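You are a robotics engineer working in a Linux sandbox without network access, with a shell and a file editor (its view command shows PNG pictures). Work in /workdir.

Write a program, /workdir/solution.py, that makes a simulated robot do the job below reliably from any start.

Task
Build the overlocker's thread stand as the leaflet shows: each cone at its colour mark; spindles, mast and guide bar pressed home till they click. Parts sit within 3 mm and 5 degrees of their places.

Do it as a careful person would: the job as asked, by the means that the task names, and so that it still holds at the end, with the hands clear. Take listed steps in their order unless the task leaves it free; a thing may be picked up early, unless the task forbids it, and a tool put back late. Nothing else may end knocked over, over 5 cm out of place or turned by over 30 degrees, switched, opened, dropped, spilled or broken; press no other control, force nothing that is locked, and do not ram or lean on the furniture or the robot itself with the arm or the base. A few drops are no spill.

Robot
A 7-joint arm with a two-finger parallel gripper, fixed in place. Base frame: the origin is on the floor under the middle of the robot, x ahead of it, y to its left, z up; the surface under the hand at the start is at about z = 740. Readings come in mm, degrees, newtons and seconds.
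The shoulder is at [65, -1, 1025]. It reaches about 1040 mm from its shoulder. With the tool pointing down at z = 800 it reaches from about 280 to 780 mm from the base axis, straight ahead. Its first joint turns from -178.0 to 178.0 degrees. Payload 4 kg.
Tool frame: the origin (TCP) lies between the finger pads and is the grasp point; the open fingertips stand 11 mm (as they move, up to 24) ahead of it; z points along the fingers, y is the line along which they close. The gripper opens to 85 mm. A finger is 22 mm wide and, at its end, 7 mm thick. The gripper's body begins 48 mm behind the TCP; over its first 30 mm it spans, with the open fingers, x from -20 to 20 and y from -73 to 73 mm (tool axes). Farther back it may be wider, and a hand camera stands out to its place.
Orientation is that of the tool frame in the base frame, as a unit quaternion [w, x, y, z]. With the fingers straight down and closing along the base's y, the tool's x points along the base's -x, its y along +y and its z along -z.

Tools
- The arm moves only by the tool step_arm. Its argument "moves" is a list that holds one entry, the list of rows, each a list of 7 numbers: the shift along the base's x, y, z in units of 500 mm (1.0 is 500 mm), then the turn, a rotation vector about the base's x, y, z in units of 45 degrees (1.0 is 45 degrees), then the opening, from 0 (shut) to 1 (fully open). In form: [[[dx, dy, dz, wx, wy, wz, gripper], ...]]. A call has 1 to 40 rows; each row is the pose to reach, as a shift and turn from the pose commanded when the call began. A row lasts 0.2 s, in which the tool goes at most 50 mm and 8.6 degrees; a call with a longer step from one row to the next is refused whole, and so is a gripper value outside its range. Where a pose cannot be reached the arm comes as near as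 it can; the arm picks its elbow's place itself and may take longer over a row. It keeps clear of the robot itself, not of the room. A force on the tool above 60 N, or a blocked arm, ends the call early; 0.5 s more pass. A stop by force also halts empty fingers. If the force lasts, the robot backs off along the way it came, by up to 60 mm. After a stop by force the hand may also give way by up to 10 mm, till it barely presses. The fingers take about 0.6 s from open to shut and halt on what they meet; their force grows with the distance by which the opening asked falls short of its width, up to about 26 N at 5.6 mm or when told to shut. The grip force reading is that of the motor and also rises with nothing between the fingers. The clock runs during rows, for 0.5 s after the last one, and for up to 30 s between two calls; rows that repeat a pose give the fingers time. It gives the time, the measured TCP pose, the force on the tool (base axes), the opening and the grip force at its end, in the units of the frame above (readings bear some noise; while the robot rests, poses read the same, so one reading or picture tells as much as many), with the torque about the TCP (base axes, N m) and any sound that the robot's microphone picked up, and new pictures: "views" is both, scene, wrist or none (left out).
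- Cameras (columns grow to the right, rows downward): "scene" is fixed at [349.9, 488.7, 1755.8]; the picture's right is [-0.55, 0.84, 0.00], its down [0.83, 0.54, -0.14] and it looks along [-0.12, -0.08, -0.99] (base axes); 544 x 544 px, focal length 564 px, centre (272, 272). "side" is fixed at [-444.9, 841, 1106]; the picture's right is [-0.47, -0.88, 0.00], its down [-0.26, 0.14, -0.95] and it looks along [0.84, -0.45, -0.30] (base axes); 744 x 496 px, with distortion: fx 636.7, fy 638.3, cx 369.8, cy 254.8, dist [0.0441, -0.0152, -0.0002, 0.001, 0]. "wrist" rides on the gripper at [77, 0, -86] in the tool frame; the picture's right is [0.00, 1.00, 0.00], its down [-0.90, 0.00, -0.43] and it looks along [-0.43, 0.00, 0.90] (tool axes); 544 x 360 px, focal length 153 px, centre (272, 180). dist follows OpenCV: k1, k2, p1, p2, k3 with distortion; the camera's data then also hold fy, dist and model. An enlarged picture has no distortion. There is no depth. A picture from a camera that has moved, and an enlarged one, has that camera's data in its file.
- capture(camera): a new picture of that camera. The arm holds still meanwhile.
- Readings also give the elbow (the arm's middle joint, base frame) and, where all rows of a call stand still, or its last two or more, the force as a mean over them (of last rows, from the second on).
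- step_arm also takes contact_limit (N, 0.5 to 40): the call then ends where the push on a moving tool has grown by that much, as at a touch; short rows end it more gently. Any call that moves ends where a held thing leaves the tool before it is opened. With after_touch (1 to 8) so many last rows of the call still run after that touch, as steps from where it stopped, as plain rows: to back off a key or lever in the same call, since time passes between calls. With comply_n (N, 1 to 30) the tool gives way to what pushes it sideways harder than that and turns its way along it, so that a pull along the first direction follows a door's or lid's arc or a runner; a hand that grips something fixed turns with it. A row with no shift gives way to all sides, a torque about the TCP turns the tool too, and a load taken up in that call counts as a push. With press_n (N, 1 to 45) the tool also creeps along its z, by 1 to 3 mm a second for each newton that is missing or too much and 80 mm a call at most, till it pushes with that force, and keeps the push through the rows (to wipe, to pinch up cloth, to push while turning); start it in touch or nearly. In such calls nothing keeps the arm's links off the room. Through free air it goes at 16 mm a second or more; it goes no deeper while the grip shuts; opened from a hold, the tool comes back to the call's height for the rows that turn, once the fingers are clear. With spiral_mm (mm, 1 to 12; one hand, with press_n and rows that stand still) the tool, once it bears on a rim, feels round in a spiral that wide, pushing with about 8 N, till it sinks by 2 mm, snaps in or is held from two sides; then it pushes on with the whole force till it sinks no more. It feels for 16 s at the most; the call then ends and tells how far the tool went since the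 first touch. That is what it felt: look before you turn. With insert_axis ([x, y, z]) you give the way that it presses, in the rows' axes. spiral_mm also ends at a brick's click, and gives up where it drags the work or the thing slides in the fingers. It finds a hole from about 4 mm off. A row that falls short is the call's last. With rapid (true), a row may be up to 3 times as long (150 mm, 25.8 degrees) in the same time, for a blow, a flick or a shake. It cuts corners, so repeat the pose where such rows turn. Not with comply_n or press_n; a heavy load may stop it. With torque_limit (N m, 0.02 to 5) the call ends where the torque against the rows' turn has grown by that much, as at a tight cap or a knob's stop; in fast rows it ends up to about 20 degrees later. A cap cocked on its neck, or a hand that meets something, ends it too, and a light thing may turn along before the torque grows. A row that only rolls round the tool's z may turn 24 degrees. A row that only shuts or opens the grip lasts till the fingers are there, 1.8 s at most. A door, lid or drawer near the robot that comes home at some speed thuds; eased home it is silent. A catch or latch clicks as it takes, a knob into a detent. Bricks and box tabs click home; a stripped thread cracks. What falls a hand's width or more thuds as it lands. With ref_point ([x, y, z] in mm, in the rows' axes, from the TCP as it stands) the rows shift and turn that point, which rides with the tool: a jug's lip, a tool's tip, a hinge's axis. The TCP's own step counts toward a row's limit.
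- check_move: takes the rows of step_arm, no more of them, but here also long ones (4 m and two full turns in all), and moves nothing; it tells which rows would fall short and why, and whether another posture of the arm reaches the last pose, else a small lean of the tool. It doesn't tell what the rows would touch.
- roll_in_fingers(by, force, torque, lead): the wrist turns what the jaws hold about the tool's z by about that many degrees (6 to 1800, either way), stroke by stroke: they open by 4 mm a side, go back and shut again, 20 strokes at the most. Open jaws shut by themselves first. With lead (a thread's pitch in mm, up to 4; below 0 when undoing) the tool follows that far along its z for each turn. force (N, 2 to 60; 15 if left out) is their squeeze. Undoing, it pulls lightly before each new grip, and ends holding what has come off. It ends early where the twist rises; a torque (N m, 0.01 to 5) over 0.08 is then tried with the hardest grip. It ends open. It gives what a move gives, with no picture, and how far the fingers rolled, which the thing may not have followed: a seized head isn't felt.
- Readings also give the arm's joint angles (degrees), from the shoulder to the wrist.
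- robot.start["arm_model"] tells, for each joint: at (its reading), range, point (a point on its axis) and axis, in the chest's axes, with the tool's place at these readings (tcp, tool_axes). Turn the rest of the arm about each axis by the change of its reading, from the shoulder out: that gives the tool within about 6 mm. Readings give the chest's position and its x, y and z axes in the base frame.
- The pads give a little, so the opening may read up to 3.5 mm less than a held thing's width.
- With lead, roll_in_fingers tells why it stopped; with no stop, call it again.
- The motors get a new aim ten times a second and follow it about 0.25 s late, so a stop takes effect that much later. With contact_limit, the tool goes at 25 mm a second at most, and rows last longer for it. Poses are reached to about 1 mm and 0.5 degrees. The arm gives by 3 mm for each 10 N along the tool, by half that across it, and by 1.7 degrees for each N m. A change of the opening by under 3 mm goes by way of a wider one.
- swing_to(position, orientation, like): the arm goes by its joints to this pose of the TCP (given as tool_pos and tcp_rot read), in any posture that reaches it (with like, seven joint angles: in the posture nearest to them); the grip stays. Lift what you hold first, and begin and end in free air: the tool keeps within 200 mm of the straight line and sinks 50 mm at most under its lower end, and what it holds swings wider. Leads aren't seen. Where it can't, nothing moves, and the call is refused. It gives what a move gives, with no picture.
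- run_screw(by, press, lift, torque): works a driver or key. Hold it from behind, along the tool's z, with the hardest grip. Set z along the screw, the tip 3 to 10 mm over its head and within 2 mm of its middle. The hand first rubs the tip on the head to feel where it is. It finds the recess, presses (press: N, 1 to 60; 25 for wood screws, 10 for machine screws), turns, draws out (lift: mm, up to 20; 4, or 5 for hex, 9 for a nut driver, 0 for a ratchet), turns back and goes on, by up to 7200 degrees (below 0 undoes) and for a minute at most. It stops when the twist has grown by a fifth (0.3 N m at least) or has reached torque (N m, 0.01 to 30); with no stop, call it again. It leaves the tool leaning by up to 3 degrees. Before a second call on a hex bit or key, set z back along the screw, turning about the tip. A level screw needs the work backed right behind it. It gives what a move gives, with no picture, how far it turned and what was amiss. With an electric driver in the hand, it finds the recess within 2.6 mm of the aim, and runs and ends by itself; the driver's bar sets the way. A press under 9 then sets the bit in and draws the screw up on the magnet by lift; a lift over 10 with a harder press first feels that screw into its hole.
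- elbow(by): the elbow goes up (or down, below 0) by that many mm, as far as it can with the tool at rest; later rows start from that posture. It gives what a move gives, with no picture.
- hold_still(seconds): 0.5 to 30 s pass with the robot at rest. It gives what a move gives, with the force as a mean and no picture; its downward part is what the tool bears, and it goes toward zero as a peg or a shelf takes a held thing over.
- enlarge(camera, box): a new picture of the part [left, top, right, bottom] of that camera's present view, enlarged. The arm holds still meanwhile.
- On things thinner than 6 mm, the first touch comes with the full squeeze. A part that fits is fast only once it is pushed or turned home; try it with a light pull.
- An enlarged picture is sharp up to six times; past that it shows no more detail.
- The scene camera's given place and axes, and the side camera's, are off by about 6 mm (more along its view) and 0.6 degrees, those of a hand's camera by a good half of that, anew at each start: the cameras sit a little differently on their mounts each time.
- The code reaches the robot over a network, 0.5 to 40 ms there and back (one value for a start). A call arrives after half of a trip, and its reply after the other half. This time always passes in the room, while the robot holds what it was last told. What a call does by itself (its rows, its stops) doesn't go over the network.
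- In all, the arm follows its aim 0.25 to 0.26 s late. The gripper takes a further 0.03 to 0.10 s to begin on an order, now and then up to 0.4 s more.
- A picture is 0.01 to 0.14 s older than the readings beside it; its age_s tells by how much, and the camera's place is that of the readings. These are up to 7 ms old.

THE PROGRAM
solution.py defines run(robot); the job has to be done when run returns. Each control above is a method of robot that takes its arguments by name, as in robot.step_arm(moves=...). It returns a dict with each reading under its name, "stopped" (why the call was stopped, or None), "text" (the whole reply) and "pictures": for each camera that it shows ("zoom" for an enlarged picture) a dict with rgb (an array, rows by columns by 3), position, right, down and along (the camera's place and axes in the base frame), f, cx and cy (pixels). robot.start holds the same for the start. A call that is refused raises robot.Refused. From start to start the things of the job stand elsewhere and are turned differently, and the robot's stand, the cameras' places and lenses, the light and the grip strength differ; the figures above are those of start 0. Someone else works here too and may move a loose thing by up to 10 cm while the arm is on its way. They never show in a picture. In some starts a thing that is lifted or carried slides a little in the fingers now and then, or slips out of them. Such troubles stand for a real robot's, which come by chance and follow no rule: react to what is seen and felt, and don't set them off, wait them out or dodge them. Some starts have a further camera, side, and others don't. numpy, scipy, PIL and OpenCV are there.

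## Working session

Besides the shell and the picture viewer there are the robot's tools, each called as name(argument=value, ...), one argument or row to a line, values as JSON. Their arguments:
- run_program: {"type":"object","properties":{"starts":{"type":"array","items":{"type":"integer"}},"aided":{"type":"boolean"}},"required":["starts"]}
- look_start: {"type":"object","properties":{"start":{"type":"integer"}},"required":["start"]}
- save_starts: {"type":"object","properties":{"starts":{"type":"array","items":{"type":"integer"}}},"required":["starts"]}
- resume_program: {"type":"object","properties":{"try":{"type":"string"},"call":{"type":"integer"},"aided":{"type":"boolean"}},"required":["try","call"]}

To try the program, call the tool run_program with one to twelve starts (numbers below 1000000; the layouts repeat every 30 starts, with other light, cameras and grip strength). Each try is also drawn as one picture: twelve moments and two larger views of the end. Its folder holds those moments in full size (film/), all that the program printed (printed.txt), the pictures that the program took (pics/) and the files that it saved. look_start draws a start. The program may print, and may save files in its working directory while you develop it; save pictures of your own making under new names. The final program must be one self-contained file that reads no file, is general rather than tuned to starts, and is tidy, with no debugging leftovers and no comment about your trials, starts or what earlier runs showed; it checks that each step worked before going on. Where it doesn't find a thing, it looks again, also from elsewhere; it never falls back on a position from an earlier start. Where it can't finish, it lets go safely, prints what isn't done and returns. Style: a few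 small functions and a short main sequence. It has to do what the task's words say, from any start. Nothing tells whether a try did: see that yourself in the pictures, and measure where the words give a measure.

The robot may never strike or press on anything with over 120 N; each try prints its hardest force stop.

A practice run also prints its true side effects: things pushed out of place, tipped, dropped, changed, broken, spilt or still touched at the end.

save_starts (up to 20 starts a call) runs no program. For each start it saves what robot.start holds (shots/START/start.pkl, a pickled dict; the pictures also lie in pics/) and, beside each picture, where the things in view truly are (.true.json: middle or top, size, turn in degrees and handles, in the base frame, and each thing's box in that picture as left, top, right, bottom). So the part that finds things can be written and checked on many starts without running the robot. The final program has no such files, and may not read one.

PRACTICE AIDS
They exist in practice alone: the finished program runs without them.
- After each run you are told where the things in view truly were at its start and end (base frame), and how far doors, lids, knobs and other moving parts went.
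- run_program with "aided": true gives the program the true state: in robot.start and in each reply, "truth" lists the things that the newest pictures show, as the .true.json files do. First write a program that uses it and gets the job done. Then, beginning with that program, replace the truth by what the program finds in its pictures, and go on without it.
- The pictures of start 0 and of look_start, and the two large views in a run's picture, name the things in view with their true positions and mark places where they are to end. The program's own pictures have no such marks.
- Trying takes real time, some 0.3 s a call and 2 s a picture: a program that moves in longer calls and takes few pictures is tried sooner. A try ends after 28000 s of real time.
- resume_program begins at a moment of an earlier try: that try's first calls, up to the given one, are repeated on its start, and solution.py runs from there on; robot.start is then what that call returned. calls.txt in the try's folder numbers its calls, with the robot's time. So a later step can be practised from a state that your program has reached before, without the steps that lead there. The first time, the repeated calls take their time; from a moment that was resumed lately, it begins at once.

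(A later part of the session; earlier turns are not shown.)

```bash
cd /workdir && cat src/40_vision.py src/50_arm.py
```

```text
# ---------------------------------------------------------------- pictures

def camera_pose(data):
    T = np.eye(4)
    T[:3, :3] = Rotation.from_matrix(np.array([data['right'], data['down'], data['along']]).T).as_matrix()
    T[:3, 3] = data['position']
    return T


class Picture:
    """A picture with its camera's pose; screens are boxes (pose, low corner, high corner) that hide things."""

    def __init__(self, data, correction=np.eye(4), screens=()):
        self.given = camera_pose(data)
        self.camera = self.given @ correction
        self.f, self.centre = data['f'], np.array([data['cx'], data['cy']])
        self.screens = list(screens)
        self.rgb = cv2.GaussianBlur(np.asarray(data['rgb'], np.float32), (0, 0), 0.8)
        self.slopes = np.gradient(self.rgb, axis=(1, 0))

    def project(self, points, camera=None):
        local = apply(inv(self.camera if camera is None else camera), points)
        return local[..., :2] / np.maximum(local[..., 2:], 1) * self.f + self.centre

    def read(self, image, pixels):
        pixels = np.atleast_2d(pixels - 0.5).astype(np.float32)
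        return cv2.remap(image, pixels[..., 0], pixels[..., 1], cv2.INTER_LINEAR, borderMode=cv2.BORDER_REPLICATE)

    def shows(self, points):
        """Which points lie within the picture and behind no screen."""
        pixels = self.project(points)
        shown = ((pixels > 3) & (pixels < np.array(self.rgb.shape[1::-1]) - 3)).all(-1)
        for place, low, high in self.screens:
            eye = apply(inv(place), self.camera[:3, 3])
            rays = apply(inv(place), points) - eye + 1e-6
            a, b = (low - eye) / rays, (high - eye) / rays
            shown &= np.minimum(a, b).max(-1).clip(0) > np.maximum(a, b).min(-1).clip(None, 1)
        return shown

    def colour(self, points):
        """The median colour at those of the points that it shows."""
        points = points[self.shows(points)]
        return np.median(self.read(self.rgb, self.project(points)[None])[0], 0) if len(points) else np.full(3, np.nan)

    def pixel_size(self, point):
        return apply(inv(self.camera), point)[2] / self.f

    def edges_near(self, pixels, normals, reach):
        """For each pixel, how far along its normal the best edge lies, and whether there is one."""
        steps = np.arange(-int(2 * reach) - 1, int(2 * reach) + 2) / 2
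        grid = pixels[:, None] + steps[:, None] * normals[:, None]
        gx, gy = (self.read(slope, grid) for slope in self.slopes)
        nx, ny = normals.T[:, :, None, None]
        across, along = norm(gx * nx + gy * ny, axis=2), norm(gx * ny - gy * nx, axis=2)
        before, here, after = across[:, :-2], across[:, 1:-1], across[:, 2:]
        floor = 1.2 + 0.012 * norm(self.read(self.rgb, grid), axis=2)
        good = (here >= before) & (here >= after) & (across > np.maximum(floor, 1.8 * along))[:, 1:-1]
        best = np.argmax(good * np.sqrt(here) / (1 + (steps[1:-1] / reach) ** 2), axis=1)
        before, here, after, good = (v[np.arange(len(best)), best] for v in (before, here, after, good))
        return steps[best + 1] + 0.25 * (after - before) / np.maximum(2 * here - before - after, 1e-6) * good, good


def fit(pictures, shape, model, spread, reach):
    """Moves a shape till its outline lies on the pictures' edges.

    model(x, picture) gives the camera's and the shape's pose; x starts at 0, and spread is how far each
    entry may be off. Returns x, the share of the shown outline that met an edge, and the share shown.
    """
    x, spread = np.zeros(len(spread)), np.array(spread, float)
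    for width in (reach, reach, reach / 2, reach / 2, reach / 4, 0, 0, 0):
        rows, gaps, tolerances, shown, total = [], [], [], 0, 0
        for picture in pictures:
            def pixels(values, points):
                camera, place = model(values, picture)
                return picture.project(apply(place, points), camera)

            camera, place = model(x, picture)
            points, tangents = shape.outline(apply(inv(place), camera[:3, 3]))
            seen = picture.shows(apply(picture.camera @ inv(camera) @ place, points))
            shown, total, points, tangents = shown + seen.sum(), total + len(seen), points[seen], tangents[seen]
            if not seen.any():
                continue
            at, size = pixels(x, points), picture.pixel_size(apply(place, points.mean(0)))
            normals = unit(pixels(x, points + 0.1 * tangents) - at)[:, ::-1] * (1, -1)
            gap, good = picture.edges_near(at, normals, max(width / size, 0.6 / size, 2))
            slopes = [((pixels(x + 0.01 * step, points) - at) * normals).sum(1) * 100 for step in np.eye(len(x))]
            rows.append(np.array(slopes).T[good])
            gaps.append(gap[good])
            tolerances.append(np.full(good.sum(), max(0.4 * width / size, 0.25 / size, 0.6)))
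        if sum(map(len, gaps)) < 8:
            return x, 0.0, shown / total
        rows, gaps, tolerances, change = np.vstack(rows), np.hstack(gaps), np.hstack(tolerances), 0 * x
        for _ in range(5):
            weights = 0.3 / (1 + ((gaps - rows @ change) / tolerances) ** 2) ** 2
            change = np.linalg.solve(rows.T * weights @ rows + np.diag(spread ** -2),
                                     rows.T * weights @ gaps - x / spread ** 2)
        x = x + change
    return x, np.sum(abs(gaps - rows @ change) < 2 * tolerances) / shown, shown / total


def fit_resting(picture, shape, guess, reach=4):
    """Refines the pose of a thing that can only shift and turn on the level."""
    middle = apply(guess, shape.size[2] / 2 * Z)

    def place(x):
        return pose(middle + (x[0], x[1], 0), x[2] * Z) @ pose(-middle) @ guess

    turn = 1e-3 if shape.round and lean(guess) % 179 < 1 else 5
    x, quality, shown = fit([picture], shape, lambda x, p: (p.camera, place(x)), (10, 10, turn), reach)
    return place(x), quality, shown


def propose(picture, shape, rest, level, window, half, angles, count):
    """The likeliest poses of a shape in a window, by correlating edge directions on the level of its top.

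    window is a level pose on the table, half its half size, rest the shape's pose relative to the table.
    """
    cell = max(1.3, picture.pixel_size(window[:3, 3]))
    xs, ys = (np.arange(-h, h, cell) for h in np.add(half, max(shape.size) / 2))
    grid = apply(window, np.stack([*np.meshgrid(xs, ys), np.full((len(ys), len(xs)), level)], -1))
    flat = cv2.GaussianBlur(np.log(picture.read(picture.rgb, picture.project(grid)) + 15), (0, 0), 0.8)
    gy, gx = np.gradient(flat, axis=(0, 1))
    shown = picture.shows(grid[::4, ::4]).repeat(4, 0).repeat(4, 1)[:len(ys), :len(xs)]
    field = ((gx + 1j * gy) ** 2).sum(2) / ((gx ** 2 + gy ** 2).sum(2) + 0.002) * shown
    size = [fft.next_fast_len(n) for n in field.shape]
    spectrum, scores = fft.fft2(field.astype(np.complex64), size), np.full(field.shape, -1.0)
    turns, middle = np.zeros(field.shape), pose(-apply(rest, shape.size[2] / 2 * Z) * (1, 1, 0)) @ rest
    for angle in angles:
        place = pose(turn=angle * Z) @ middle
        points, tangents = shape.outline(apply(inv(place), 3000 * Z))
        points, tangents = apply(place, points), tangents @ place[:3, :3].T
        near = (abs(points[:, 2] - level) < 12) & (abs(tangents[:, 2]) < 0.5)
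        kernel, (columns, rows) = np.zeros(size, np.complex64), np.round(points[near, :2] / cell).astype(int).T
        np.add.at(kernel, (rows, columns), -(tangents[near] @ (1, 1j, 0)) ** 2 / near.sum())
        score = fft.ifft2(spectrum * np.conj(fft.fft2(kernel))).real[:len(ys), :len(xs)]
        turns[score > scores] = angle
        scores = np.maximum(scores, score)
    scores *= np.outer(abs(ys) <= half[1], abs(xs) <= half[0])
    rows, columns = np.nonzero((scores == ndimage.maximum_filter(scores, int(14 / cell))) & (scores > 0.25))
    return [window @ pose((xs[columns[k]], ys[rows[k]], 0), turns[rows[k], columns[k]] * Z) @ middle
            for k in np.argsort(-scores[rows, columns])[:count]]


# ---------------------------------------------------------------- the arm

class Arm:
    """The robot's controls in terms of poses."""

    def __init__(self, robot):
        self.robot, self.opening, self.clicks, self.correction = robot, 85, 0, np.eye(4)
        self.note(robot.start)
        self.wrist_data = robot.start['pictures']['wrist']
        self.mount = inv(self.tool) @ camera_pose(self.wrist_data)
        model = robot.start['arm_model']
        shoulder, elbow, wrist = np.array(model['point'])[[1, 3, 5]]
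        self.shoulder = np.add(robot.start['chest position'], [*model['point'][0][:2], shoulder[2]])
        self.links = norm(elbow - shoulder), norm(wrist - elbow), norm(model['tcp'] - wrist)

    def note(self, reply, aim=None):
        """Takes in a reply's readings, and the pose that is now commanded if that is known."""
        self.reply, self.width, self.force = reply, reply['grip_width'], np.array(reply['wrist_force'])
        self.tool = pose(reply['tool_pos'])
        self.tool[:3, :3] = Rotation.from_quat(np.roll(reply['tcp_rot'], -1)).as_matrix()
        self.aim = self.tool if aim is None or reply['stopped'] or 'out of reach' in reply['text'] else aim
        self.clicks += any(word in str(reply.get('heard')) for word in ('snap', 'click'))
        return bool(reply['stopped'])

    def outward(self, point):
        return bearing(point - self.shoulder)

    def reaches(self, T, bend=15):
        """Whether the arm gets to T with its elbow up and its wrist bent down by at least that much."""
        upper, fore, hand = self.links
        way = T[:3, 3] - hand * T[:3, 2] - self.shoulder
        length, out = norm(way), unit(way * (1, 1, 0))
        if not (280 < length < upper + fore - 10 and way @ out > 150):
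            return False
        drop = np.arccos((fore ** 2 + length ** 2 - upper ** 2) / (2 * fore * length)) - np.arcsin(way[2] / length)
        return (T[:3, 2] @ (-out * np.sin(drop) - Z * np.cos(drop)) > np.sin(np.radians(bend))
                and abs(wrap(bearing(T[:3, 1]) + 90 - bearing(out))) < 120)

    def follow(self, waypoints, step=40, **options):
        """Moves straight from pose to pose; tells whether it was stopped."""
        path, last = [], self.aim
        for T in waypoints:
            shift, turn = T[:3, 3] - last[:3, 3], rotvec(T @ inv(last))
            count = int(max(norm(shift) / step, norm(turn) / 7)) + 1
            for k in range(1, count + 1):
                path.append(pose(turn=turn * k / count) @ last)
                path[-1][:3, 3] = last[:3, 3] + shift * k / count
            last = T
        while path:
            count = next((k for k, T in enumerate(path[:39]) if norm(rotvec(T @ inv(self.aim))) > 150), 39)
            chunk, path = path[:count], path[count:]
            rows = [[*(T[:3, 3] - self.aim[:3, 3]) / 500, *rotvec(T @ inv(self.aim)) / 45, self.opening / 85]
                    for T in chunk + chunk[-1:]]
            if self.note(self.robot.step_arm(moves=[np.array(rows).tolist()], views='none', **options), chunk[-1]):
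                return True
        return False

    def settle(self, T):
        """Goes the short way to T, and takes out what is then left between it and the measured pose."""
        for _ in range(3):
            if self.follow([T @ inv(self.tool) @ self.aim]) or self.is_at(T, 0.4):
                return

    def is_at(self, T, within):
        return norm(T[:3, 3] - self.tool[:3, 3]) < within and norm(rotvec(T @ inv(self.tool))) < 0.7 * within

    def grip(self, opening):
        self.opening = float(np.clip(opening, 0, 85))
        self.follow([self.aim])

    def swing(self, T):
        """Goes to T in an upright posture."""
        like = [self.outward(T[:3, 3]), 15, 0, 100, 0, 50, 0]
        turn = np.roll(Rotation.from_matrix(T[:3, :3]).as_quat(), 1)
        self.note(self.robot.swing_to(position=T[:3, 3].tolist(), orientation=turn.tolist(), like=like))

    def look(self, points):
        """An enlarged picture of these points from the hand camera."""
        data = self.wrist_data
        size = np.array(data['rgb'].shape[1::-1])
        local = apply(inv(self.tool @ self.mount @ self.correction), points)
        pixels = local[:, :2] / np.maximum(local[:, 2:], 20) * data['f'] + (data['cx'], data['cy'])
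        pixels = np.clip(pixels, 0, size)
        half = size / 2 * np.clip(np.max(np.ptp(pixels, axis=0) / size), 1 / 6, 0.9)
        middle = np.clip((pixels.min(0) + pixels.max(0)) / 2, half, size - half)
        reply = self.robot.enlarge(camera='wrist', box=[int(v) for v in (*(middle - half), *(middle + half))])
        hand = [(self.tool, *box) for box in hand_boxes(self.width - 2.5)[:-3]]
        return Picture(reply['pictures']['zoom'], self.correction, hand)
```

```bash
cd /workdir && cat src/60_bench.py
```

```text
# ---------------------------------------------------------------- what is where

def lying(radius, roll=0, pitch=0):
    return pose(radius * Z) @ pose(turn=(90 + pitch) * X) @ pose(turn=roll * Z)


# How each kind rests on the table: (pose, level of its clearest edges, turns to try).
RESTS = {
    'base': [(pose(), BASE_TOP, np.arange(0, 360, 2))],
    'block': [(pose(), 22, np.arange(0, 90, 5))],
    'pad': [(pose(), 8, [0])],
    'adapter': [(pose(), 34, [0])],
    'cone': [(pose(), 108, [0])],
    'mast': [(lying(5), 10, np.arange(0, 180, 1.5))],
    'bar': [(pose(), 10, np.arange(0, 180, 1.5))],
}
# Where a kind's colour is read, and the range of (brightness, red over green, blue over green) it lies in.
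TINTS = {
    'base': (line((-150, 20, 24), (150, 20, 24)), (-9, -9, -9), (9, 9, 9)),
    'block': (circle(12, 22), (-1.2, 0.1, -0.7), (0.5, 0.5, -0.1)),
    'spindle': (circle(2, 74), (-1.2, -0.12, -0.12), (1, 0.12, 0.2)),
    'pad': (circle(17, 8), (-1.7, -0.12, -0.06), (-0.4, 0.12, 0.2)),
    'adapter': (circle(9, 34), (-1.5, -1.2, -0.9), (0.3, -0.2, -0.12)),
    'cone': (circle(9.5, 108), (-0.7, -0.12, -0.17), (1, 0.15, 0.12)),
    'mast': (line((0, 5, 0), (0, 5, 250)), (-1.6, -0.2, -0.25), (1, 0.2, 0.25)),
    'bar': (line((-110, 0, 10), (110, 0, 10)), (-0.5, -0.12, -0.17), (1, 0.15, 0.12)),
}
WALL_BEHIND_LEAFLET, LEAFLET_LEAN = 108, 12.8


@dataclass(eq=False)
class Thing:
    kind: str
    place: np.ndarray
    quality: float = 1
    colour: int = None
    built: bool = False

    @property
    def shape(self):
        return SHAPES[self.kind]

    @property
    def middle(self):
        return apply(self.place, self.shape.size[2] / 2 * Z)

    @property
    def top(self):
        return apply(self.place, self.shape.corners())[:, 2].max()

    def gap(self, points):
        """How far points are from the column under this thing's top; height counts threefold."""
        size = self.shape.size
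        if self.shape.round and lean(self.place) < 20:
            radius = size[0] / 2
            if self.kind == 'cone':
                radius = np.interp(points[:, 2] - self.place[2, 3], (10, 99, 101), (26.3, 19.5, 12.3))
            beside = norm((points - self.middle)[:, :2], axis=1) - radius
        else:
            level = abs(self.place[2, :3]) < 0.7
            beside = (abs((points - self.middle) @ self.place[:3, :3]) - size / 2)[:, level].max(1)
        return np.maximum(beside, 3 * (points[:, 2] - self.top))


class Bench:
    """What stands on the table, and the ways to look at it and to move over it."""

    def __init__(self, arm):
        self.arm, self.things, self.white, self.marks = arm, [], None, None
        self.base = self.room = self.held = self.hold = self.held_width = None

    def of(self, kind, built=False):
        return [thing for thing in self.things if thing.kind == kind and thing.built == built]

    def tint(self, picture, points):
        """(brightness, red over green, blue over green) as logarithms, against the base's colour."""
        r, g, b = np.log((picture.colour(points) + 1) / self.white)
        return np.array([(r + g + b) / 3, r - g, b - g])

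    def room_gap(self, points):
        """How far points are from the table, the leaflet and the wall."""
        x, y, z = apply(inv(self.room), points).T
        leaflet = np.max([z * np.tan(np.radians(LEAFLET_LEAN)) - y, abs(x) - 215, z - 300], axis=0)
        return np.min([3 * z, leaflet, WALL_BEHIND_LEAFLET - y], axis=0)

    def clearance(self, points, skip=None):
        near = [t for t in self.things if t is not skip and t is not self.held
                and norm((t.middle - points[0])[:2]) < 250 + max(t.shape.size[:2]) / 2]
        return min([self.room_gap(points).min()] + [thing.gap(points).min() for thing in near])

    # ---- moving

    def safe_height(self, *tools):
        """The TCP's height at which the hand and its load pass over everything."""
        hang = [27]
        if self.held:
            hang += [T[2, 3] - apply(T @ self.hold, self.held.shape.corners())[:, 2].min() for T in tools]
        return max([self.room[2, 3] + 108] + [t.top for t in self.things if t is not self.held]) + max(hang) + 30

    def travel(self, goal):
        """Up, over by a lane well in front of the leaflet, and down to the goal."""
        start = self.arm.aim
        height = self.safe_height(start, goal)
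        up, over = (raised(T, max(0, height - T[2, 3])) for T in (start, goal))
        way = [up, over, goal]
        if norm(over[:3, 3] - up[:3, 3]) > 100 or norm(rotvec(goal @ inv(start))) > 30:
            lane = [pose(-self.room[:3, 1] * max(0, apply(inv(self.room), T[:3, 3])[1] + 110)) @ T for T in (up, over)]
            out = bearing(self.room[:3, 1])
            heading = out + np.mean([wrap(bearing(T[:3, 1]) + 90 - out) for T in lane])
            tilt = np.mean([np.degrees(np.arctan2(T[2, 0], -T[2, 2])) for T in lane])
            way[1:1] = lane[0], hand_pose((lane[0] + lane[1])[:3, 3] / 2, heading, tilt), lane[1]
        way = [T for before, T in zip([start] + way, way) if abs(T - before).max() > 1e-3]
        if self.arm.follow(way) or not self.arm.is_at(goal, 6):
            raise Trouble('the arm was stopped on its way')

    def go_look(self, point, distance, turn=0, tilts=(15, 20, 10, 25, 5, 30, 35, 40)):
        """Brings the hand camera to that distance from a point, with a free view of it."""
        hand = box_points(hand_boxes(self.arm.opening), 20)
        for extra, side, tilt in itertools.product((0, 40, 80, 120), (0, 30, -30, 60, -60), tilts):
            T = hand_pose((0, 0, 0), bearing(self.room[:3, 1]) + turn + side, tilt)
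            T[:3, 3] = point - apply(T, self.arm.mount[:3, 3] + unit(np.array([-0.15, 0, 1])) * (distance + extra))
            if (self.arm.reaches(T) and self.arm.reaches(raised(T, max(0, self.safe_height(T) - T[2, 3])))
                    and self.clearance(apply(T, hand)) > 25):
                return self.travel(T)
        raise Trouble('no view of that spot is within reach')

    # ---- looking

    def recognise(self, picture, kind, guess, known=False):
        """The thing of that kind near a guessed pose, if outline and colour agree."""
        place, quality, shown = fit_resting(picture, SHAPES[kind], guess)
        spot, low, high = TINTS[kind]
        tint = self.tint(picture, apply(place, spot[:, 0]))
        if known:
            return Thing(kind, place, quality) if quality > 0.55 and shown > 0.35 else None
        if quality < 0.62 or shown < 0.8 or not np.all((low < tint) & (tint < high)):
            return None
        thing = Thing(kind, place, quality)
        if kind == 'cone':
            thread = self.tint(picture, apply(place, circle(16, 99)[:, 0]))
            thing.colour = int(np.argmin(norm(self.marks - thread, axis=1)))
        return thing

    def notice(self, picture, spot, half, kinds):
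        """Brings what is known of these kinds round a spot up to date; what isn't seen again becomes doubtful."""
        window = pose((*spot[:2], self.room[2, 3]), rotvec(self.room))
        kept = [t for t in self.things if t.built]
        loose = [t for t in self.things if not t.built]
        for thing in loose:
            if (thing.kind in kinds and (abs(apply(inv(window), thing.middle)[:2]) < half).all()
                    and picture.shows(apply(thing.place, thing.shape.corners())).all()):
                again = self.recognise(picture, thing.kind, thing.place, known=True)
                thing.place, thing.quality = (again.place, again.quality + 0.05) if again else (thing.place, 0)
        for kind in kinds:
            for rest, level, angles in RESTS[kind]:
                guesses = propose(picture, SHAPES[kind], rest, level, window, half, angles, 6)
                loose += filter(None, (self.recognise(picture, kind, guess) for guess in guesses))
        for thing in sorted(loose, key=lambda t: (t.quality == 0, t.kind == 'pad', t.kind == 'mast', -t.quality)):
            if self.is_possible(thing, kept):
                kept.append(thing)
        self.things = kept

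    def is_possible(self, thing, others):
        """Whether a thing could be where it seems to be, beside the others."""
        core = apply(thing.place, thing.shape.corners() * (0.6, 0.6, 1))
        core = np.vstack([core, thing.middle]) * (1, 1, 0) + (self.room[2, 3] + 1) * Z
        rivals = [t for t in others if {t.kind, thing.kind} != {'spindle', 'block'}]
        alike = sum((t.kind, t.colour) == (thing.kind, thing.colour) for t in others)
        most = 1 if thing.kind not in ('spindle', 'pad', 'adapter') else 8 if thing.quality else 4
        return alike < most and self.room_gap(core).min() > 0 and all(t.gap(core).min() > 0 for t in rivals)

    def count_spindles(self, picture, block):
        """Notes in which of the block's holes a spindle stands."""
        spot, low, high = TINTS['spindle']
        for place in (block.place @ pose((x, y, 4)) for x in (-24, 24) for y in (-24, 24)):
            if picture.shows(apply(place, spot[:, 0])).all():
                self.things = [t for t in self.things if t.kind != 'spindle' or norm((t.place - place)[:3, 3]) > 20]
                tint = self.tint(picture, apply(place, spot[:, 0]))
                if np.all((low < tint) & (tint < high)):
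                    self.things.append(Thing('spindle', place))

    def scan(self, spot, turn=0):
        """Looks at the table round a spot."""
        spot = np.array([*spot[:2], self.room[2, 3]])
        self.go_look(spot, 360, turn)
        picture = self.arm.look(spot + circle(160, 0)[:, 0])
        self.notice(picture, spot, (190, 160), ('block', 'pad', 'adapter', 'cone', 'mast', 'bar'))
        for block in self.of('block'):
            self.count_spindles(picture, block)

    def survey_spots(self):
        return self.on_table([(-270, -30), (-270, -220), (0, -230), (270, -220), (270, -30)])

    def on_table(self, spots):
        """Points on the table, given sideways from the base's middle and backward from the leaflet's foot."""
        across = apply(inv(self.room), self.base.middle)[0]
        return apply(self.room, [(across + x, y, 0) for x, y in spots])

    def free_spot(self, away_from):
        """A level pose on the bare table in front of the base, as far from all things as may be."""
        spots = self.on_table(itertools.product(range(-280, 281, 20), range(-280, -159, 20)))
        room = np.min([t.gap(spots) - t.shape.size[2] * (lean(t.place) < 45) / 4 for t in self.things], axis=0)
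        merit = room.clip(None, 80) + norm((spots - away_from)[:, :2], axis=1).clip(None, 200) / 4
        return pose(spots[np.argmax(merit)], rotvec(self.room))

    def find(self, kind, colour):
        """The loose things of that kind and colour; looks for them till there is one."""
        def wanted():
            return [t for t in self.of(kind) if t.colour == colour]

        spots = [*(t.middle for t in wanted()), *self.survey_spots()]
        for turn, spot in itertools.product((0, 50, -50), spots):
            if any(t.quality for t in wanted()):
                return [t for t in wanted() if t.quality]
            self.scan(spot, turn)
        raise Trouble(f'no loose {kind} is to be seen')

    def check_base(self, slot):
        """Measures the base anew beside a slot; tells whether it is still about where it was."""
        picture = self.arm.look(apply(self.base.place, SHAPES['base'].corners() * (0.6, 1.1, 1) + slot * 0.6 * X))
        parts = [(t.place, t.shape) for t in self.things if t.built and t is not self.base]
        if self.held:
            parts.append((self.arm.tool @ self.hold, self.held.shape))
        picture.screens += [(place, *shape.corners()[[0, -1]]) for place, shape in parts]
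        place, quality, shown = fit_resting(picture, SHAPES['base'], self.base.place, 3)
        print('  base', apply(inv(self.base.place) @ place, slot * X)[:2] - (slot, 0), round(quality, 2), round(shown, 2))
        if quality > 0.6:
            self.move_base(place)
        return quality > 0.6

    def move_base(self, place):
        for thing in self.things:
            if thing.built and thing is not self.base:
                thing.place = place @ inv(self.base.place) @ thing.place
        self.base.place = place


def best_base(picture, window, half):
    """The best match for the base in a window, and its quality."""
    shape = SHAPES['base']
    fits = [fit_resting(picture, shape, guess, 6) for guess in propose(picture, shape, *RESTS['base'][0][:2], window,
                                                                     half, RESTS['base'][0][2], 3)]
    return max(((place, quality * shown) for place, quality, shown in fits), key=lambda f: f[1], default=(None, 0))


def spot_base(arm):
    """The base's rough pose, from the scene camera; the arm moves aside if it is in the way."""
    for side in (0, -35, 70, -105):
        if side:
            out = arm.outward(arm.tool[:3, 3]) + side
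            arm.swing(hand_pose(apply(pose(arm.shoulder + 60 * Z, out * Z), 380 * X), out, 10))
        picture = Picture(arm.robot.capture(camera='scene')['pictures']['scene'])
        eye, along = picture.camera[:3, 3], picture.camera[:3, 2]
        window = pose(eye + along * (TABLE - eye[2]) / along[2])
        place, quality = best_base(picture, window, (400, 400))
        if quality > 0.55:
            return place
    raise Trouble('the base is not to be seen')


def find_leaflet(picture, base):
    """The level pose at the middle of the leaflet's foot: paper just inside its outline, none outside."""
    leaning, shape = pose(2 * Z, -LEAFLET_LEAN * X), SHAPES['leaflet']
    rim = np.vstack([line((-210, 0, 0), (210, 0, 0))[:, 0], *(line((x, 0, 0), (x, 0, 90), spacing=3)[:, 0]
                                                              for x in (-213.5, 213.5))])
    inward = np.where(rim[:, 2:] > 0, -np.sign(rim[:, :1]) * X, Z)
    shifts = np.array(list(itertools.product(range(-240, 241, 3), range(42, 130, 2), [0])))
    red, green, blue = np.moveaxis(picture.rgb + 1, 2, 0)
    white = picture.colour(apply(base, TINTS['base'][0][:, 0]))
    paper = np.clip(np.minimum(green / white[1], blue / white[2]), 0.3, 0.85).astype(np.float32)
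    scores = {}
    for turn in range(-8, 9, 2):
        room = base @ pose(turn=turn * Z)
        inner, outer = (picture.read(paper, picture.project(apply(room, apply(leaning, rim + side * inward)
                                                                  + shifts[:, None]))) for side in (3, -4))
        contrast = (inner - outer).mean(1)
        scores[contrast.max()] = room @ pose(shifts[contrast.argmax()])
    print('  leaflet', max(scores))
    if max(scores) < 0.1:
        raise Trouble('the leaflet is not to be seen')
    return fit_resting(picture, shape, scores[max(scores)] @ leaning, 3)[0] @ inv(leaning)


def set_up(arm):
    """Finds base and leaflet, calibrates the hand camera on the base, and reads the colour marks."""
    bench, shape = Bench(arm), SHAPES['base']
    base = spot_base(arm)
    bench.room = base @ pose(45 * Y)
    arm.swing(hand_pose(apply(base, (0, -200, 280)), bearing(base[:3, 1]), 20))
    arm.grip(85)
    bench.go_look(apply(base, (0, 0, 0)), 380)
    overview = arm.look(apply(base, [(-260, -90, 0), (260, -90, 0), (-330, 130, 150), (330, 130, 150)]))
    base, quality = best_base(overview, base, (120, 120))
    if quality < 0.35:
        raise Trouble('the hand camera does not find the base')
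    pictures = [overview]
    for turn, tilts, distance in ((0, (5, 10, 15, 20), 260), (65, (25,), 240), (-65, (25,), 240), (0, (30, 25), 220)):
        bench.go_look(apply(base, BASE_TOP * Z), distance, turn, tilts)
        pictures.append(arm.look(apply(base, shape.corners() * 1.1)))
    x, quality, _ = fit(pictures, shape, lambda x, p: (p.given @ pose(x[:3], x[3:6]), base @ pose(x[6:9], x[9] * Z)),
                        (4, 4, 8, 0.5, 0.5, 0.5, 10, 10, 1, 2), 10)
    if quality < 0.7:
        raise Trouble('the hand camera could not be calibrated')
    arm.correction, base = pose(x[:3], x[3:6]), base @ pose(x[6:9], x[9] * Z)
    overview.camera = overview.given @ arm.correction
    bench.base = Thing('base', base, built=True)
    bench.things.append(bench.base)
    bench.white = overview.colour(apply(base, TINTS['base'][0][:, 0]))
    bench.marks = np.array([bench.tint(overview, apply(base, circle(3, BASE_TOP, x=x, y=MARK_Y)[:, 0])) for x in HOLES])
    bench.room = find_leaflet(overview, base)
    return bench
```

```bash
cd /workdir && cat src/70_steps.py src/90_main.py; cat mk.sh dev/hook.py dev/res.py dev/env.py dev/v9.py
```

```text
# ---------------------------------------------------------------- picking and placing

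@dataclass
class Handling:
    grips: tuple        # (the fingertips' height over the part's foot, its width there), the best first
    depth: float        # how far up the finger pads the grip's middle lies
    entry: float        # the foot's height over the table where it first meets what takes it
    seat: float         # the foot's height when the part is home
    clicks: bool = False


SPINDLE_TOP, MAST_TOP = 86, 262
HANDLING = {
    'spindle': Handling(((38, 10), (48, 10)), 15, BASE_TOP, 12, clicks=True),
    'pad': Handling(((1.5, 54),), 6.5, SPINDLE_TOP, BASE_TOP),
    'adapter': Handling(((2, 38),), 11, SPINDLE_TOP, BASE_TOP + 8),
    'cone': Handling(((58, 44), (68, 43), (78, 41)), 8, SPINDLE_TOP, BASE_TOP + 8),
    'mast': Handling(((175, 14),), 5, BASE_TOP, 12, clicks=True),
    'bar': Handling(((11.3, 32),), 7, MAST_TOP, MAST_TOP - 10, clicks=True),
}
NUDGES = ((0, 0), (0, 0), (0, 1.3), (0, -1.3), (1.3, 0), (-1.3, 0), (0, 2.6), (0, -2.6))


@dataclass
class Grasp:
    thing: Thing
    tool: np.ndarray    # the tool's pose
    hold: np.ndarray    # the part's pose in the tool frame
    width: float
    play: float         # by how much the open fingers are wider than the part
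    dislike: float


def grasp_pose(point, low, depth, width, heading, tilt):
    """The tool's pose with the fingertips' lowest corner at height low and the pads centred on a point's vertical."""
    t = np.radians(abs(tilt)) + 1e-6
    inset = (min(depth / np.tan(t), 22 / np.cos(t) - depth * np.tan(t)) - depth * np.tan(t)) / 2
    side = 1 if tilt >= 0 else -1
    T = hand_pose((*point[:2], low), heading, tilt) @ pose((11 * side, 0, -fingertip(width)))
    return pose(-side * inset * np.cross(Z, T[:3, 1])) @ T


def grasps(bench, thing):
    """The ways to take a thing."""
    how, place = HANDLING[thing.kind], thing.place
    out = bench.arm.outward(thing.middle)
    for (rank, (height, width)), play in itertools.product(enumerate(how.grips), (14, 7)):
        dislike = 3 * rank + 14 - play
        if lean(place) < 45:
            headings = out + np.arange(-105, 106, 15)
            if thing.kind == 'bar':
                headings = bearing(place[:3, 1]) + np.array([0, 180])
            for heading, tilt in itertools.product(headings, range(10, 51, 5)):
                T = grasp_pose(thing.middle, place[2, 3] + height, how.depth, width, heading, tilt)
                yield Grasp(thing, T, inv(T) @ pose(place[:3, 3], (heading - 90) * Z), width, play,
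                            dislike + 0.15 * abs(tilt - 15) + 0.03 * abs(wrap(heading - out)))
        else:
            for end in (place, place @ pose(thing.shape.size[2] * Z, 180 * Y)):
                T = grasp_pose(apply(end, height * Z), bench.room[2, 3] + 1.5, 5, width, bearing(end[:3, 2]), -30)
                yield Grasp(thing, T, inv(T) @ end @ pose(turn=180 * Z * (end[2, 1] > 0)), width, play, dislike)


def overhead(bench, T, hold):
    """About where the tool will be when it carries a part over everything, above T."""
    hang = max(27, -(T[:3, :3] @ hold[:3, 3])[2])
    return raised(T, max(40, bench.safe_height() - 27 + hang - T[2, 3]))


def best_placing(bench, thing, hold, width, target):
    """(merit, the hand's clearance, the part's turn) for the best way to bring a held part to a target pose."""
    hand, options = box_points(hand_boxes(width + 7)), []
    for turn in np.arange(-90, 91, 15) if thing.shape.round else [0]:
        T = target @ pose(turn=turn * Z) @ inv(hold)
        bend = 15 if lean(T) > 125 else -60
        if bench.arm.reaches(T, bend) and bench.arm.reaches(overhead(bench, T, hold), bend):
            room = bench.clearance(apply(T, hand), thing)
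            options.append((min(room, 10) - 0.02 * abs(turn), room, turn))
    return max(options, default=(-99, -99, 0))


def grasp_room(bench, grasp):
    return bench.clearance(apply(grasp.tool, box_points(hand_boxes(grasp.width + grasp.play))), grasp.thing)


def plan(bench, things, target, least=3):
    """The grasp that leaves most room, both where the part is and where it goes; None if there is too little."""
    best, merit, placings = None, -np.inf, {}
    for grasp in sorted((g for thing in things for g in grasps(bench, thing)), key=lambda g: g.dislike):
        if 20 - grasp.dislike <= merit:
            break
        if bench.arm.reaches(grasp.tool) and bench.arm.reaches(overhead(bench, grasp.tool, grasp.hold)):
            key = tuple(grasp.hold.round(1).flat)
            if key not in placings:
                placings[key] = best_placing(bench, grasp.thing, grasp.hold, grasp.width, target)
            room = grasp_room(bench, grasp) if placings[key][1] > least else least
            if room > least and min(room, 10) + placings[key][0] - grasp.dislike > merit:
                best, merit = grasp, min(room, 10) + placings[key][0] - grasp.dislike
    return best


def plan_room(bench, thing):
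    """A grasp and a free spot for moving a hemmed-in part, or else what most stands in its way."""
    def in_the_way(other):
        return (other.top - bench.room[2, 3] + 40) / norm((other.middle - thing.middle)[:2])

    others = [t for t in bench.things if t is not thing and t.quality and not t.built and t.kind in HANDLING
              and t.kind != 'spindle' and in_the_way(t) > 0.55]
    spot = bench.free_spot(thing.middle)
    for other in [thing] + sorted(others, key=in_the_way, reverse=True):
        grasp = plan(bench, [other], spot) if other.shape.round else None
        if grasp:
            return grasp, spot
    return None, None


def aim_at(bench, grasp):
    """From just above a part, looks whether it is still there and still free; corrects the grasp."""
    thing = grasp.thing
    holder = [t for t in bench.of('block') if t.gap(thing.place[None, :3, 3])[0] < 0]
    guide = holder[0] if holder else thing
    around = guide.middle * (1, 1, 0) + circle(85, bench.room[2, 3])[:, 0]
    picture = bench.arm.look(np.vstack([around, apply(guide.place, guide.shape.corners() * 1.1)]))
    seen = bench.recognise(picture, guide.kind, guide.place, known=True)
    print('  aim', thing.kind, 'tilt', round(180 - lean(grasp.tool)), 'w', grasp.width, grasp.play, 'dislike', round(grasp.dislike, 1), seen and (round(seen.quality, 2), seen.middle - guide.middle))
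    if not seen:
        thing.quality = 0
        raise Trouble(f'the {thing.kind} is no longer where it was')
    change = seen.place @ inv(guide.place)
    thing.place, grasp.tool = change @ thing.place, change @ grasp.tool
    guide.place = seen.place
    bench.notice(picture, thing.middle, (80, 80), ('pad', 'adapter', 'cone'))
    if grasp_room(bench, grasp) < -1:
        raise Trouble(f'something is in the way beside the {thing.kind}')


def pick(bench, grasp):
    """Takes up a part."""
    arm, thing = bench.arm, grasp.thing
    over = thing.top - grasp.tool[2, 3] + 32
    arm.opening = grasp.width + grasp.play
    bench.travel(raised(grasp.tool, over + 25))
    aim_at(bench, grasp)
    arm.settle(raised(grasp.tool, over))
    if arm.follow([raised(arm.aim, grasp.tool[2, 3] - arm.tool[2, 3])], contact_limit=5):
        thing.quality = 0
        raise Trouble(f'the fingers met something beside the {thing.kind}')
    arm.settle(grasp.tool)
    arm.grip(0)
    print('  gripped', arm.width, arm.force, arm.reply['grasp_force'], 'room', grasp_room(bench, grasp))
    bench.held, bench.hold, bench.held_width = thing, inv(arm.tool) @ grasp.tool @ grasp.hold, grasp.width
    bench.things = [t for t in bench.things if t is not thing]
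    check_grip(bench)
    arm.follow([raised(arm.aim, 25)], step=8)
    check_grip(bench)


def check_grip(bench):
    if not -5.5 < bench.arm.width - bench.held_width < 3.5:
        raise Trouble(f'the {bench.held.kind} is not firmly in the fingers')


def measure_hold(bench):
    """Looks how the part sits in the fingers; if it isn't as it was, tries the ways it can have slid."""
    arm, shape = bench.arm, bench.held.shape
    check_grip(bench)
    picture = arm.look(apply(arm.tool @ bench.hold, shape.corners() + 8 * np.sign(shape.corners() - Z)))

    def refit(hold):
        x, quality, shown = fit([picture], shape, lambda x, p: (p.camera, arm.tool @ pose(x[:3], x[3:]) @ hold),
                                (2, 1, 2, 0.5, 1.5, 0.5), 3)
        hold = pose(x[:3], x[3:]) @ hold
        slide = hold @ inv(bench.hold)
        return quality * min(1, shown / 0.4) - 0.004 * norm([*slide[:3, 3], *rotvec(slide)]), hold

    quality, hold = refit(bench.hold)
    first = quality
    if quality < 0.78:
        slides = itertools.product((-8, -4, 0, 4, 8), (-8, -4, 0, 4, 8, 14, 20), (-12, -5, 0, 5, 12))
        quality, hold = max((refit(pose((dx, 0, dz + 10), pitch * Y) @ pose(-10 * Z) @ bench.hold)
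                             for dx, dz, pitch in slides), key=lambda attempt: attempt[0])
    E = hold @ inv(bench.hold)
    print('  hold', E[:3, 3], rotvec(E), round(first, 2), round(quality, 2), arm.width, 'SLID' * (norm(E[:3, 3]) > 2.5))
    if quality < 0.55:
        raise Trouble(f'it is not clear how the {bench.held.kind} sits in the fingers')
    bench.hold = hold


def foot_height(bench):
    return (bench.arm.tool @ bench.hold)[2, 3] - bench.room[2, 3]


def lower(bench, limit):
    """Lowers the held part to a little below its seat, slowly at the way in and at the seat, till it meets that force."""
    arm, how, now = bench.arm, HANDLING[bench.held.kind], foot_height(bench)
    heights = np.r_[how.entry + 3:how.entry - 6:-1.3, how.entry - 6:how.seat + 3:-5, how.seat + 3:how.seat - limit - 3:-1.3]
    arm.follow([raised(arm.aim, height - now) for height in heights if height < now], contact_limit=limit)
    print('  down', limit, (inv(bench.base.place) @ arm.tool @ bench.hold)[:3, 3], arm.force)
    check_grip(bench)


def insert(bench, slot):
    """Brings the held part to its place and lowers it in, feeling for the way; tells whether it clicked."""
    arm, thing = bench.arm, bench.held
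    how, clicks = HANDLING[thing.kind], arm.clicks
    turn = best_placing(bench, thing, bench.hold, bench.held_width, bench.base.place @ pose((slot, 0, how.seat)))[2]

    def at(height, x=0, y=0):
        return bench.base.place @ pose((slot + x, y, height), turn * Z) @ inv(bench.hold)

    plain = {'spindle': (np.sign(slot) * 87 - slot, 0), 'mast': (0, -20)}.get(thing.kind, (0, 0))
    bench.travel(at(how.entry + 30, *plain))
    print('  joints', arm.reply['joint angles'], 'turn', turn)
    for nudge in NUDGES:
        measure_hold(bench)
        arm.follow([at(how.entry + 30), at(how.entry + 10)])
        if not bench.check_base(slot):
            raise Trouble('the base is no longer where it was')
        arm.settle(at(how.entry + 4, *nudge))
        lower(bench, 5)
        home = arm.clicks > clicks if how.clicks else foot_height(bench) < how.seat + 2.5
        if not home and foot_height(bench) < how.entry - 1:
            lower(bench, 14)
        if arm.clicks > clicks or foot_height(bench) < (how.entry - 6 if how.clicks else how.seat + 2.5):
            thing.place = bench.base.place @ pose((slot, 0, how.seat))
            return arm.clicks > clicks
        arm.follow([raised(arm.aim, how.entry + 10 - foot_height(bench))], step=6)
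        arm.follow([at(how.entry + 30), at(how.entry + 30, *plain)])
    raise Trouble(f'the {thing.kind} does not go in')


def set_down(bench, spot):
    """Stands the held part on the table."""
    arm, thing = bench.arm, bench.held
    place = spot @ pose(turn=best_placing(bench, thing, bench.hold, bench.held_width, spot)[2] * Z)
    bench.travel(raised(place, 30) @ inv(bench.hold))
    measure_hold(bench)
    arm.follow([raised(place, 8) @ inv(bench.hold)])
    if not arm.follow([raised(arm.aim, -20)], step=2, contact_limit=4):
        raise Trouble(f'the {thing.kind} does not meet the table')
    thing.place = place
    print('  set down', thing.kind, foot_height(bench))
    let_go(bench)


def let_go(bench):
    """Opens the fingers a little and lifts them clear of the part."""
    arm, thing = bench.arm, bench.held
    arm.grip(arm.width + 8)
    bench.things.append(thing)
    bench.held = None
    arm.follow([raised(arm.aim, thing.top + 45 - arm.tool[2, 3])], step=15)


def press_home(bench, thing):
    """Presses on a part's top with the shut fingers; tells whether it clicked."""
    arm, clicks = bench.arm, bench.arm.clicks
    top, out = apply(thing.place, thing.shape.size[2] * Z), bearing(bench.base.place[:3, 1])
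    poses = [hand_pose(top + 10 * Z, out, tilt) @ pose(-fingertip(0) * Z) for tilt in (0, 5, 10, 15, 20)]
    arm.opening = 0
    T = next((T for T in poses if arm.reaches(raised(T, 30))), poses[-1])
    bench.travel(T)
    arm.follow([raised(arm.aim, -40)], step=2, contact_limit=30)
    print('  pressed', apply(inv(thing.place), apply(arm.tool, 24 * Z)), arm.force, arm.clicks - clicks)
    arm.follow([raised(T, 20)])
    return arm.clicks > clicks


def check_seat(bench, thing):
    """Looks whether a part sits where it should."""
    picture = bench.arm.look(apply(thing.place, thing.shape.corners() * 1.15))
    x, quality, shown = fit([picture], thing.shape, lambda x, p: (p.camera, thing.place @ pose(x[:3], x[3:])),
                            (2, 2, 3, 1, 1, 0.01), 3)
    print('  seat', x, round(quality, 2), round(shown, 2))


def fetch(bench, kind, colour, target):
    """Takes up a part so that it can go to the target; first moves aside what hems it in."""
    for _ in range(4):
        things = bench.find(kind, colour)
        grasp = plan(bench, things, target)
        if grasp:
            break
        aside, spot = plan_room(bench, things[0])
        if not aside:
            break
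        print('  ASIDE', aside.thing.kind, aside.thing.colour, apply(inv(bench.base.place), spot[:3, 3]))
        pick(bench, aside)
        set_down(bench, spot)
    grasp = grasp or plan(bench, things, target, least=0)
    if not grasp:
        raise Trouble(f'the hand has no room to take the {kind}')
    pick(bench, grasp)


def build_in(bench, kind, slot, colour):
    fetch(bench, kind, colour, bench.base.place @ pose((slot, 0, HANDLING[kind].seat)))
    thing = bench.held
    clicked = insert(bench, slot)
    let_go(bench)
    thing.built = True
    if HANDLING[kind].clicks and not clicked:
        press_home(bench, thing)
    check_seat(bench, thing)


def recover(bench):
    """Gets the hand empty and clear after a mishap."""
    arm, thing = bench.arm, bench.held
    print('  recover', arm.width, apply(inv(bench.base.place), arm.tool[:3, 3]), arm.reply['stopped'])
    if thing:
        arm.look(apply(arm.tool, circle(60, 30)[:, 0]))
        arm.follow([arm.aim] * 3)
        if arm.width > 4:
            raise RuntimeError('still holding')
        thing.place, thing.quality, bench.held = pose((*arm.tool[:2, 3], bench.room[2, 3])), 0, None
        bench.things.append(thing)
    arm.follow([raised(arm.aim, max(0, bench.safe_height() - arm.aim[2, 3]))], step=15)
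    arm.grip(85)
    if thing:
        bench.scan(thing.middle)


def run(robot):
    arm = Arm(robot)
    bench = set_up(arm)
    print((inv(bench.base.place) @ bench.room)[:3, 3].round(1), bench.base.place[:3, 3].round(2))
    for spot in bench.survey_spots():
        bench.scan(spot)
    build(bench)


def build(bench):
    steps = [(kind, slot, k if kind == 'cone' else None) for kind in ('spindle', 'pad', 'adapter', 'cone')
             for k, slot in enumerate(HOLES)] + [('mast', 0, None), ('bar', 0, None)]
    for step in steps[sum(t.built for t in bench.things) - 1:]:
        for attempt in range(4):
            print('STEP', step, ' '.join(f'{t.kind[:2]}{t.colour if t.colour is not None else ""}{"" if t.quality else "?"}' for t in sorted(bench.things, key=lambda t: t.kind) if not t.built))
            try:
                build_in(bench, *step)
                break
            except Trouble as trouble:
                print('TROUBLE', trouble)
                recover(bench)
        else:
            return
    bench.go_look(bench.base.middle - 100 * bench.base.place[:3, 1], 450)
    print('DONE')


cd /workdir; cat src/*.py dev/hook.py > solution.py; python3 -m py_compile solution.py; date


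# ---- dev hook
import pickle as _pk, sys as _sys, traceback as _tb, builtins as _bi
_LOG=[]; _OUT=open('out.txt','w'); _N=[0]
def print(*a):
    _bi.print(f'[{_N[0]}|{len(_LOG)}]',*a,file=_OUT,flush=True)
class _Rob:
    def __init__(s,r): s._r=r; s.start=r.start; s.Refused=r.Refused; s.last=None
    def __getattr__(s,n):
        f=getattr(s._r,n)
        def g(**k):
            s.last=f(**k); _N[0]+=1
            t=[l for l in s.last['text'].split('\n') if any(w in l for w in ('heard','out of reach','left the tool','thud','click','block'))]
            if t: print('     !!',n,' / '.join(t)[:230])
            return s.last
        return g
_look=Arm.look
def _look2(self,*a,**k):
    p=_look(self,*a,**k); f=_sys._getframe(1); b=f.f_locals.get('bench') or f.f_locals.get('self')
    r=self.robot.last; pic=dict(r['pictures']['zoom']); pic['jpg']=cv2.imencode('.png',pic.pop('rgb'))[1]
    _LOG.append(dict(tag=f.f_code.co_name,call=_N[0],pic=pic,tool=self.tool,width=self.width,truth=r.get('truth'),C=self.correction,
        hold=getattr(b,'hold',None),held=getattr(getattr(b,'held',None),'kind',None),room=getattr(b,'room',None),white=getattr(b,'white',None),marks=getattr(b,'marks',None),
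        things=[(t.kind,t.place,t.colour,t.built,t.quality) for t in getattr(b,'things',[])]))
    return p
Arm.look=_look2
_run=run
def run(robot):
    np.set_printoptions(precision=2,suppress=True,linewidth=160)
    try: _run(_Rob(robot))
    except Exception: print(_tb.format_exc()); _bi.print('CRASH',_tb.format_exc()[-300:])
    _pk.dump(dict(log=_LOG,start=robot.start),open('log.pkl','wb'))
# usage: res.py RUN LOGIDX exp.py  -> solution.py that restores the bench from a log entry and runs exp(arm, bench)
import sys,glob,pickle,base64,numpy as np
run,idx,exp=sys.argv[1],int(sys.argv[2]),sys.argv[3]
D=pickle.load(open(f'/workdir/runs/{run}/log.pkl','rb'))
l={k:v for k,v in D['log'][idx].items() if k not in('pic','truth')}
s={k:v for k,v in D['start'].items() if k not in('truth','pictures')}
w=dict(D['start']['pictures']['wrist']);w['rgb']=None
blob=base64.b64encode(pickle.dumps((l,s,w))).decode()
code=''.join(open(f).read() for f in sorted(glob.glob('/workdir/src/*.py')))
code+=f'''
import base64,pickle
def restore(robot):
    l,s,w=pickle.loads(base64.b64decode("{blob}"))
    w['rgb']=np.zeros((360,544,3),np.uint8);s['pictures']=dict(wrist=w)
    now=robot.start;robot.start=s
    arm=Arm(robot);arm.note(now);arm.correction=l['C']
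    b=Bench(arm);b.room,b.white,b.marks,b.hold=l['room'],l['white'],l['marks'],l['hold']
    b.things=[Thing(t[0],t[1],t[4] if len(t)>4 else 1,t[2],t[3]) for t in l['things']];b.base=b.things[0]
    return arm,b
def run(robot):
    exp(*restore(robot))
'''+open(exp).read()+open('/workdir/dev/hook.py').read()
open('/workdir/solution.py','w').write(code);compile(code,'s','exec')
import sys,glob,time,json;sys.path.insert(0,'/workdir/dev')
from mont import *
for f in sorted(glob.glob('/workdir/src/[1-8]*.py')): exec(compile(open(f).read(),f,'exec'))
np.set_printoptions(precision=2,suppress=True,linewidth=160)
def draw(im,pic,shape,T,col=(0,255,255),s=1):
    p,t=shape.outline(apply(inv(T),pic.camera[:3,3]));p=apply(T,p);p=p[pic.shows(p)]
    for u,v in pic.project(p)*s: cv2.circle(im,(int((u-.5)*16),int((v-.5)*16)),12,col,-1,cv2.LINE_AA,4)
def hand(l): return [(l['tool'],*b) for b in hand_boxes(l['width']-2.5)[:-3]]
def load(run):
    D=pickle.load(open(f'/workdir/runs/{run}/log.pkl','rb'))
    return D
def mount_of(D):
    s=D['start'];T=pose(s['tool_pos']);T[:3,:3]=Rotation.from_quat(np.roll(s['tcp_rot'],-1)).as_matrix()
    return inv(T)@camera_pose(s['pictures']['wrist'])
def calib(D):
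    b=[t for t in D['start']['truth'] if 'base' in t['name']][0]
    B=pose([*b['centre'][:2],740],b['yaw']*Z)
    pics=[Picture(l['pic'],screens=hand(l)) for l in D['log'] if l['tag']=='cal']
    model=lambda x,p:(p.given@pose(x[:3],x[3:6]),B@pose(x[6:9],x[9]*Z))
    x,q,s=fit(pics,SHAPES['base'],model,[4,4,8,.5,.5,.5,10,10,2,2],8)
    return pose(x[:3],x[3:6]),model(x,pics[0])[1],x,q,s
def P(l):
    d=dict(l['pic']);d['rgb']=cv2.imdecode(d['jpg'],1);l['rgb']=d['rgb']
    return Picture(d,l['C'],hand(l))
def overlay(l):
    p=P(l);im=l['rgb'].copy()
    if l['held']: draw(im,p,SHAPES[l['held']],l['tool']@l['hold'],(255,0,255))
    return im

def bench_of(l):
    b=Bench(None);b.room,b.white,b.marks,b.hold=l['room'],l['white'],l['marks'],l['hold']
    b.things=[Thing(t[0],t[1],t[4] if len(t)>4 else 1,t[2],t[3]) for t in l['things']];b.base=b.things[0];return b
from env import *
import sys
runs=[f'010_start{n}' for n in (9,10,12,14,15,17,18,19)]+['006_start0','009_start1','009_start2']
for run in runs[int(sys.argv[1])::2]:
    D=load(run);L=D['log'];b=bench_of(L[10])
    class R: start=D['start']
    b.arm=arm=Arm(R);l=L[0];l['C']=L[10]['C'];b.room=find_leaflet(P(l),b.base.place);B=b.base.place
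    out=[];t0=time.time()
    for kind,slots in [(k,HOLES) for k in('spindle','pad','adapter','cone')]+[('mast',[0]),('bar',[0])]:
        for k,slot in enumerate(slots):
            target=B@pose((slot,0,HANDLING[kind].seat))
            for _ in range(4):
                th=[t for t in b.of(kind) if t.colour in(None,k)]
                g=plan(b,th,target)
                if g: break
                a,spot=plan_room(b,th[0])
                if not a: break
                out.append(f'aside {a.thing.kind}{a.thing.colour} to {apply(inv(B),spot[:3,3])[:2].round()} gap {min(t.gap(spot[None,:3,3])[0] for t in b.things):.0f}');a.thing.place=spot
            g=g or plan(b,th,target,0)
            if g:
                t=g.thing;pl=best_placing(b,t,g.hold,g.width,target)
                if g.dislike>3 or grasp_room(b,g)<5 or pl[1]<5: out.append(f"{kind}{k} t{180-lean(g.tool):.0f} h{wrap(bearing(g.tool[:3,1])+90-arm.outward(t.middle)):.0f} w{g.width} p{g.play} r{grasp_room(b,g):.0f}/{pl[1]:.0f}")
            else: out.append(f'FAIL {kind}{k}');t=th[0]
            t.place,t.built=target,True
    print(run,round(time.time()-t0),'; '.join(out),flush=True)
```

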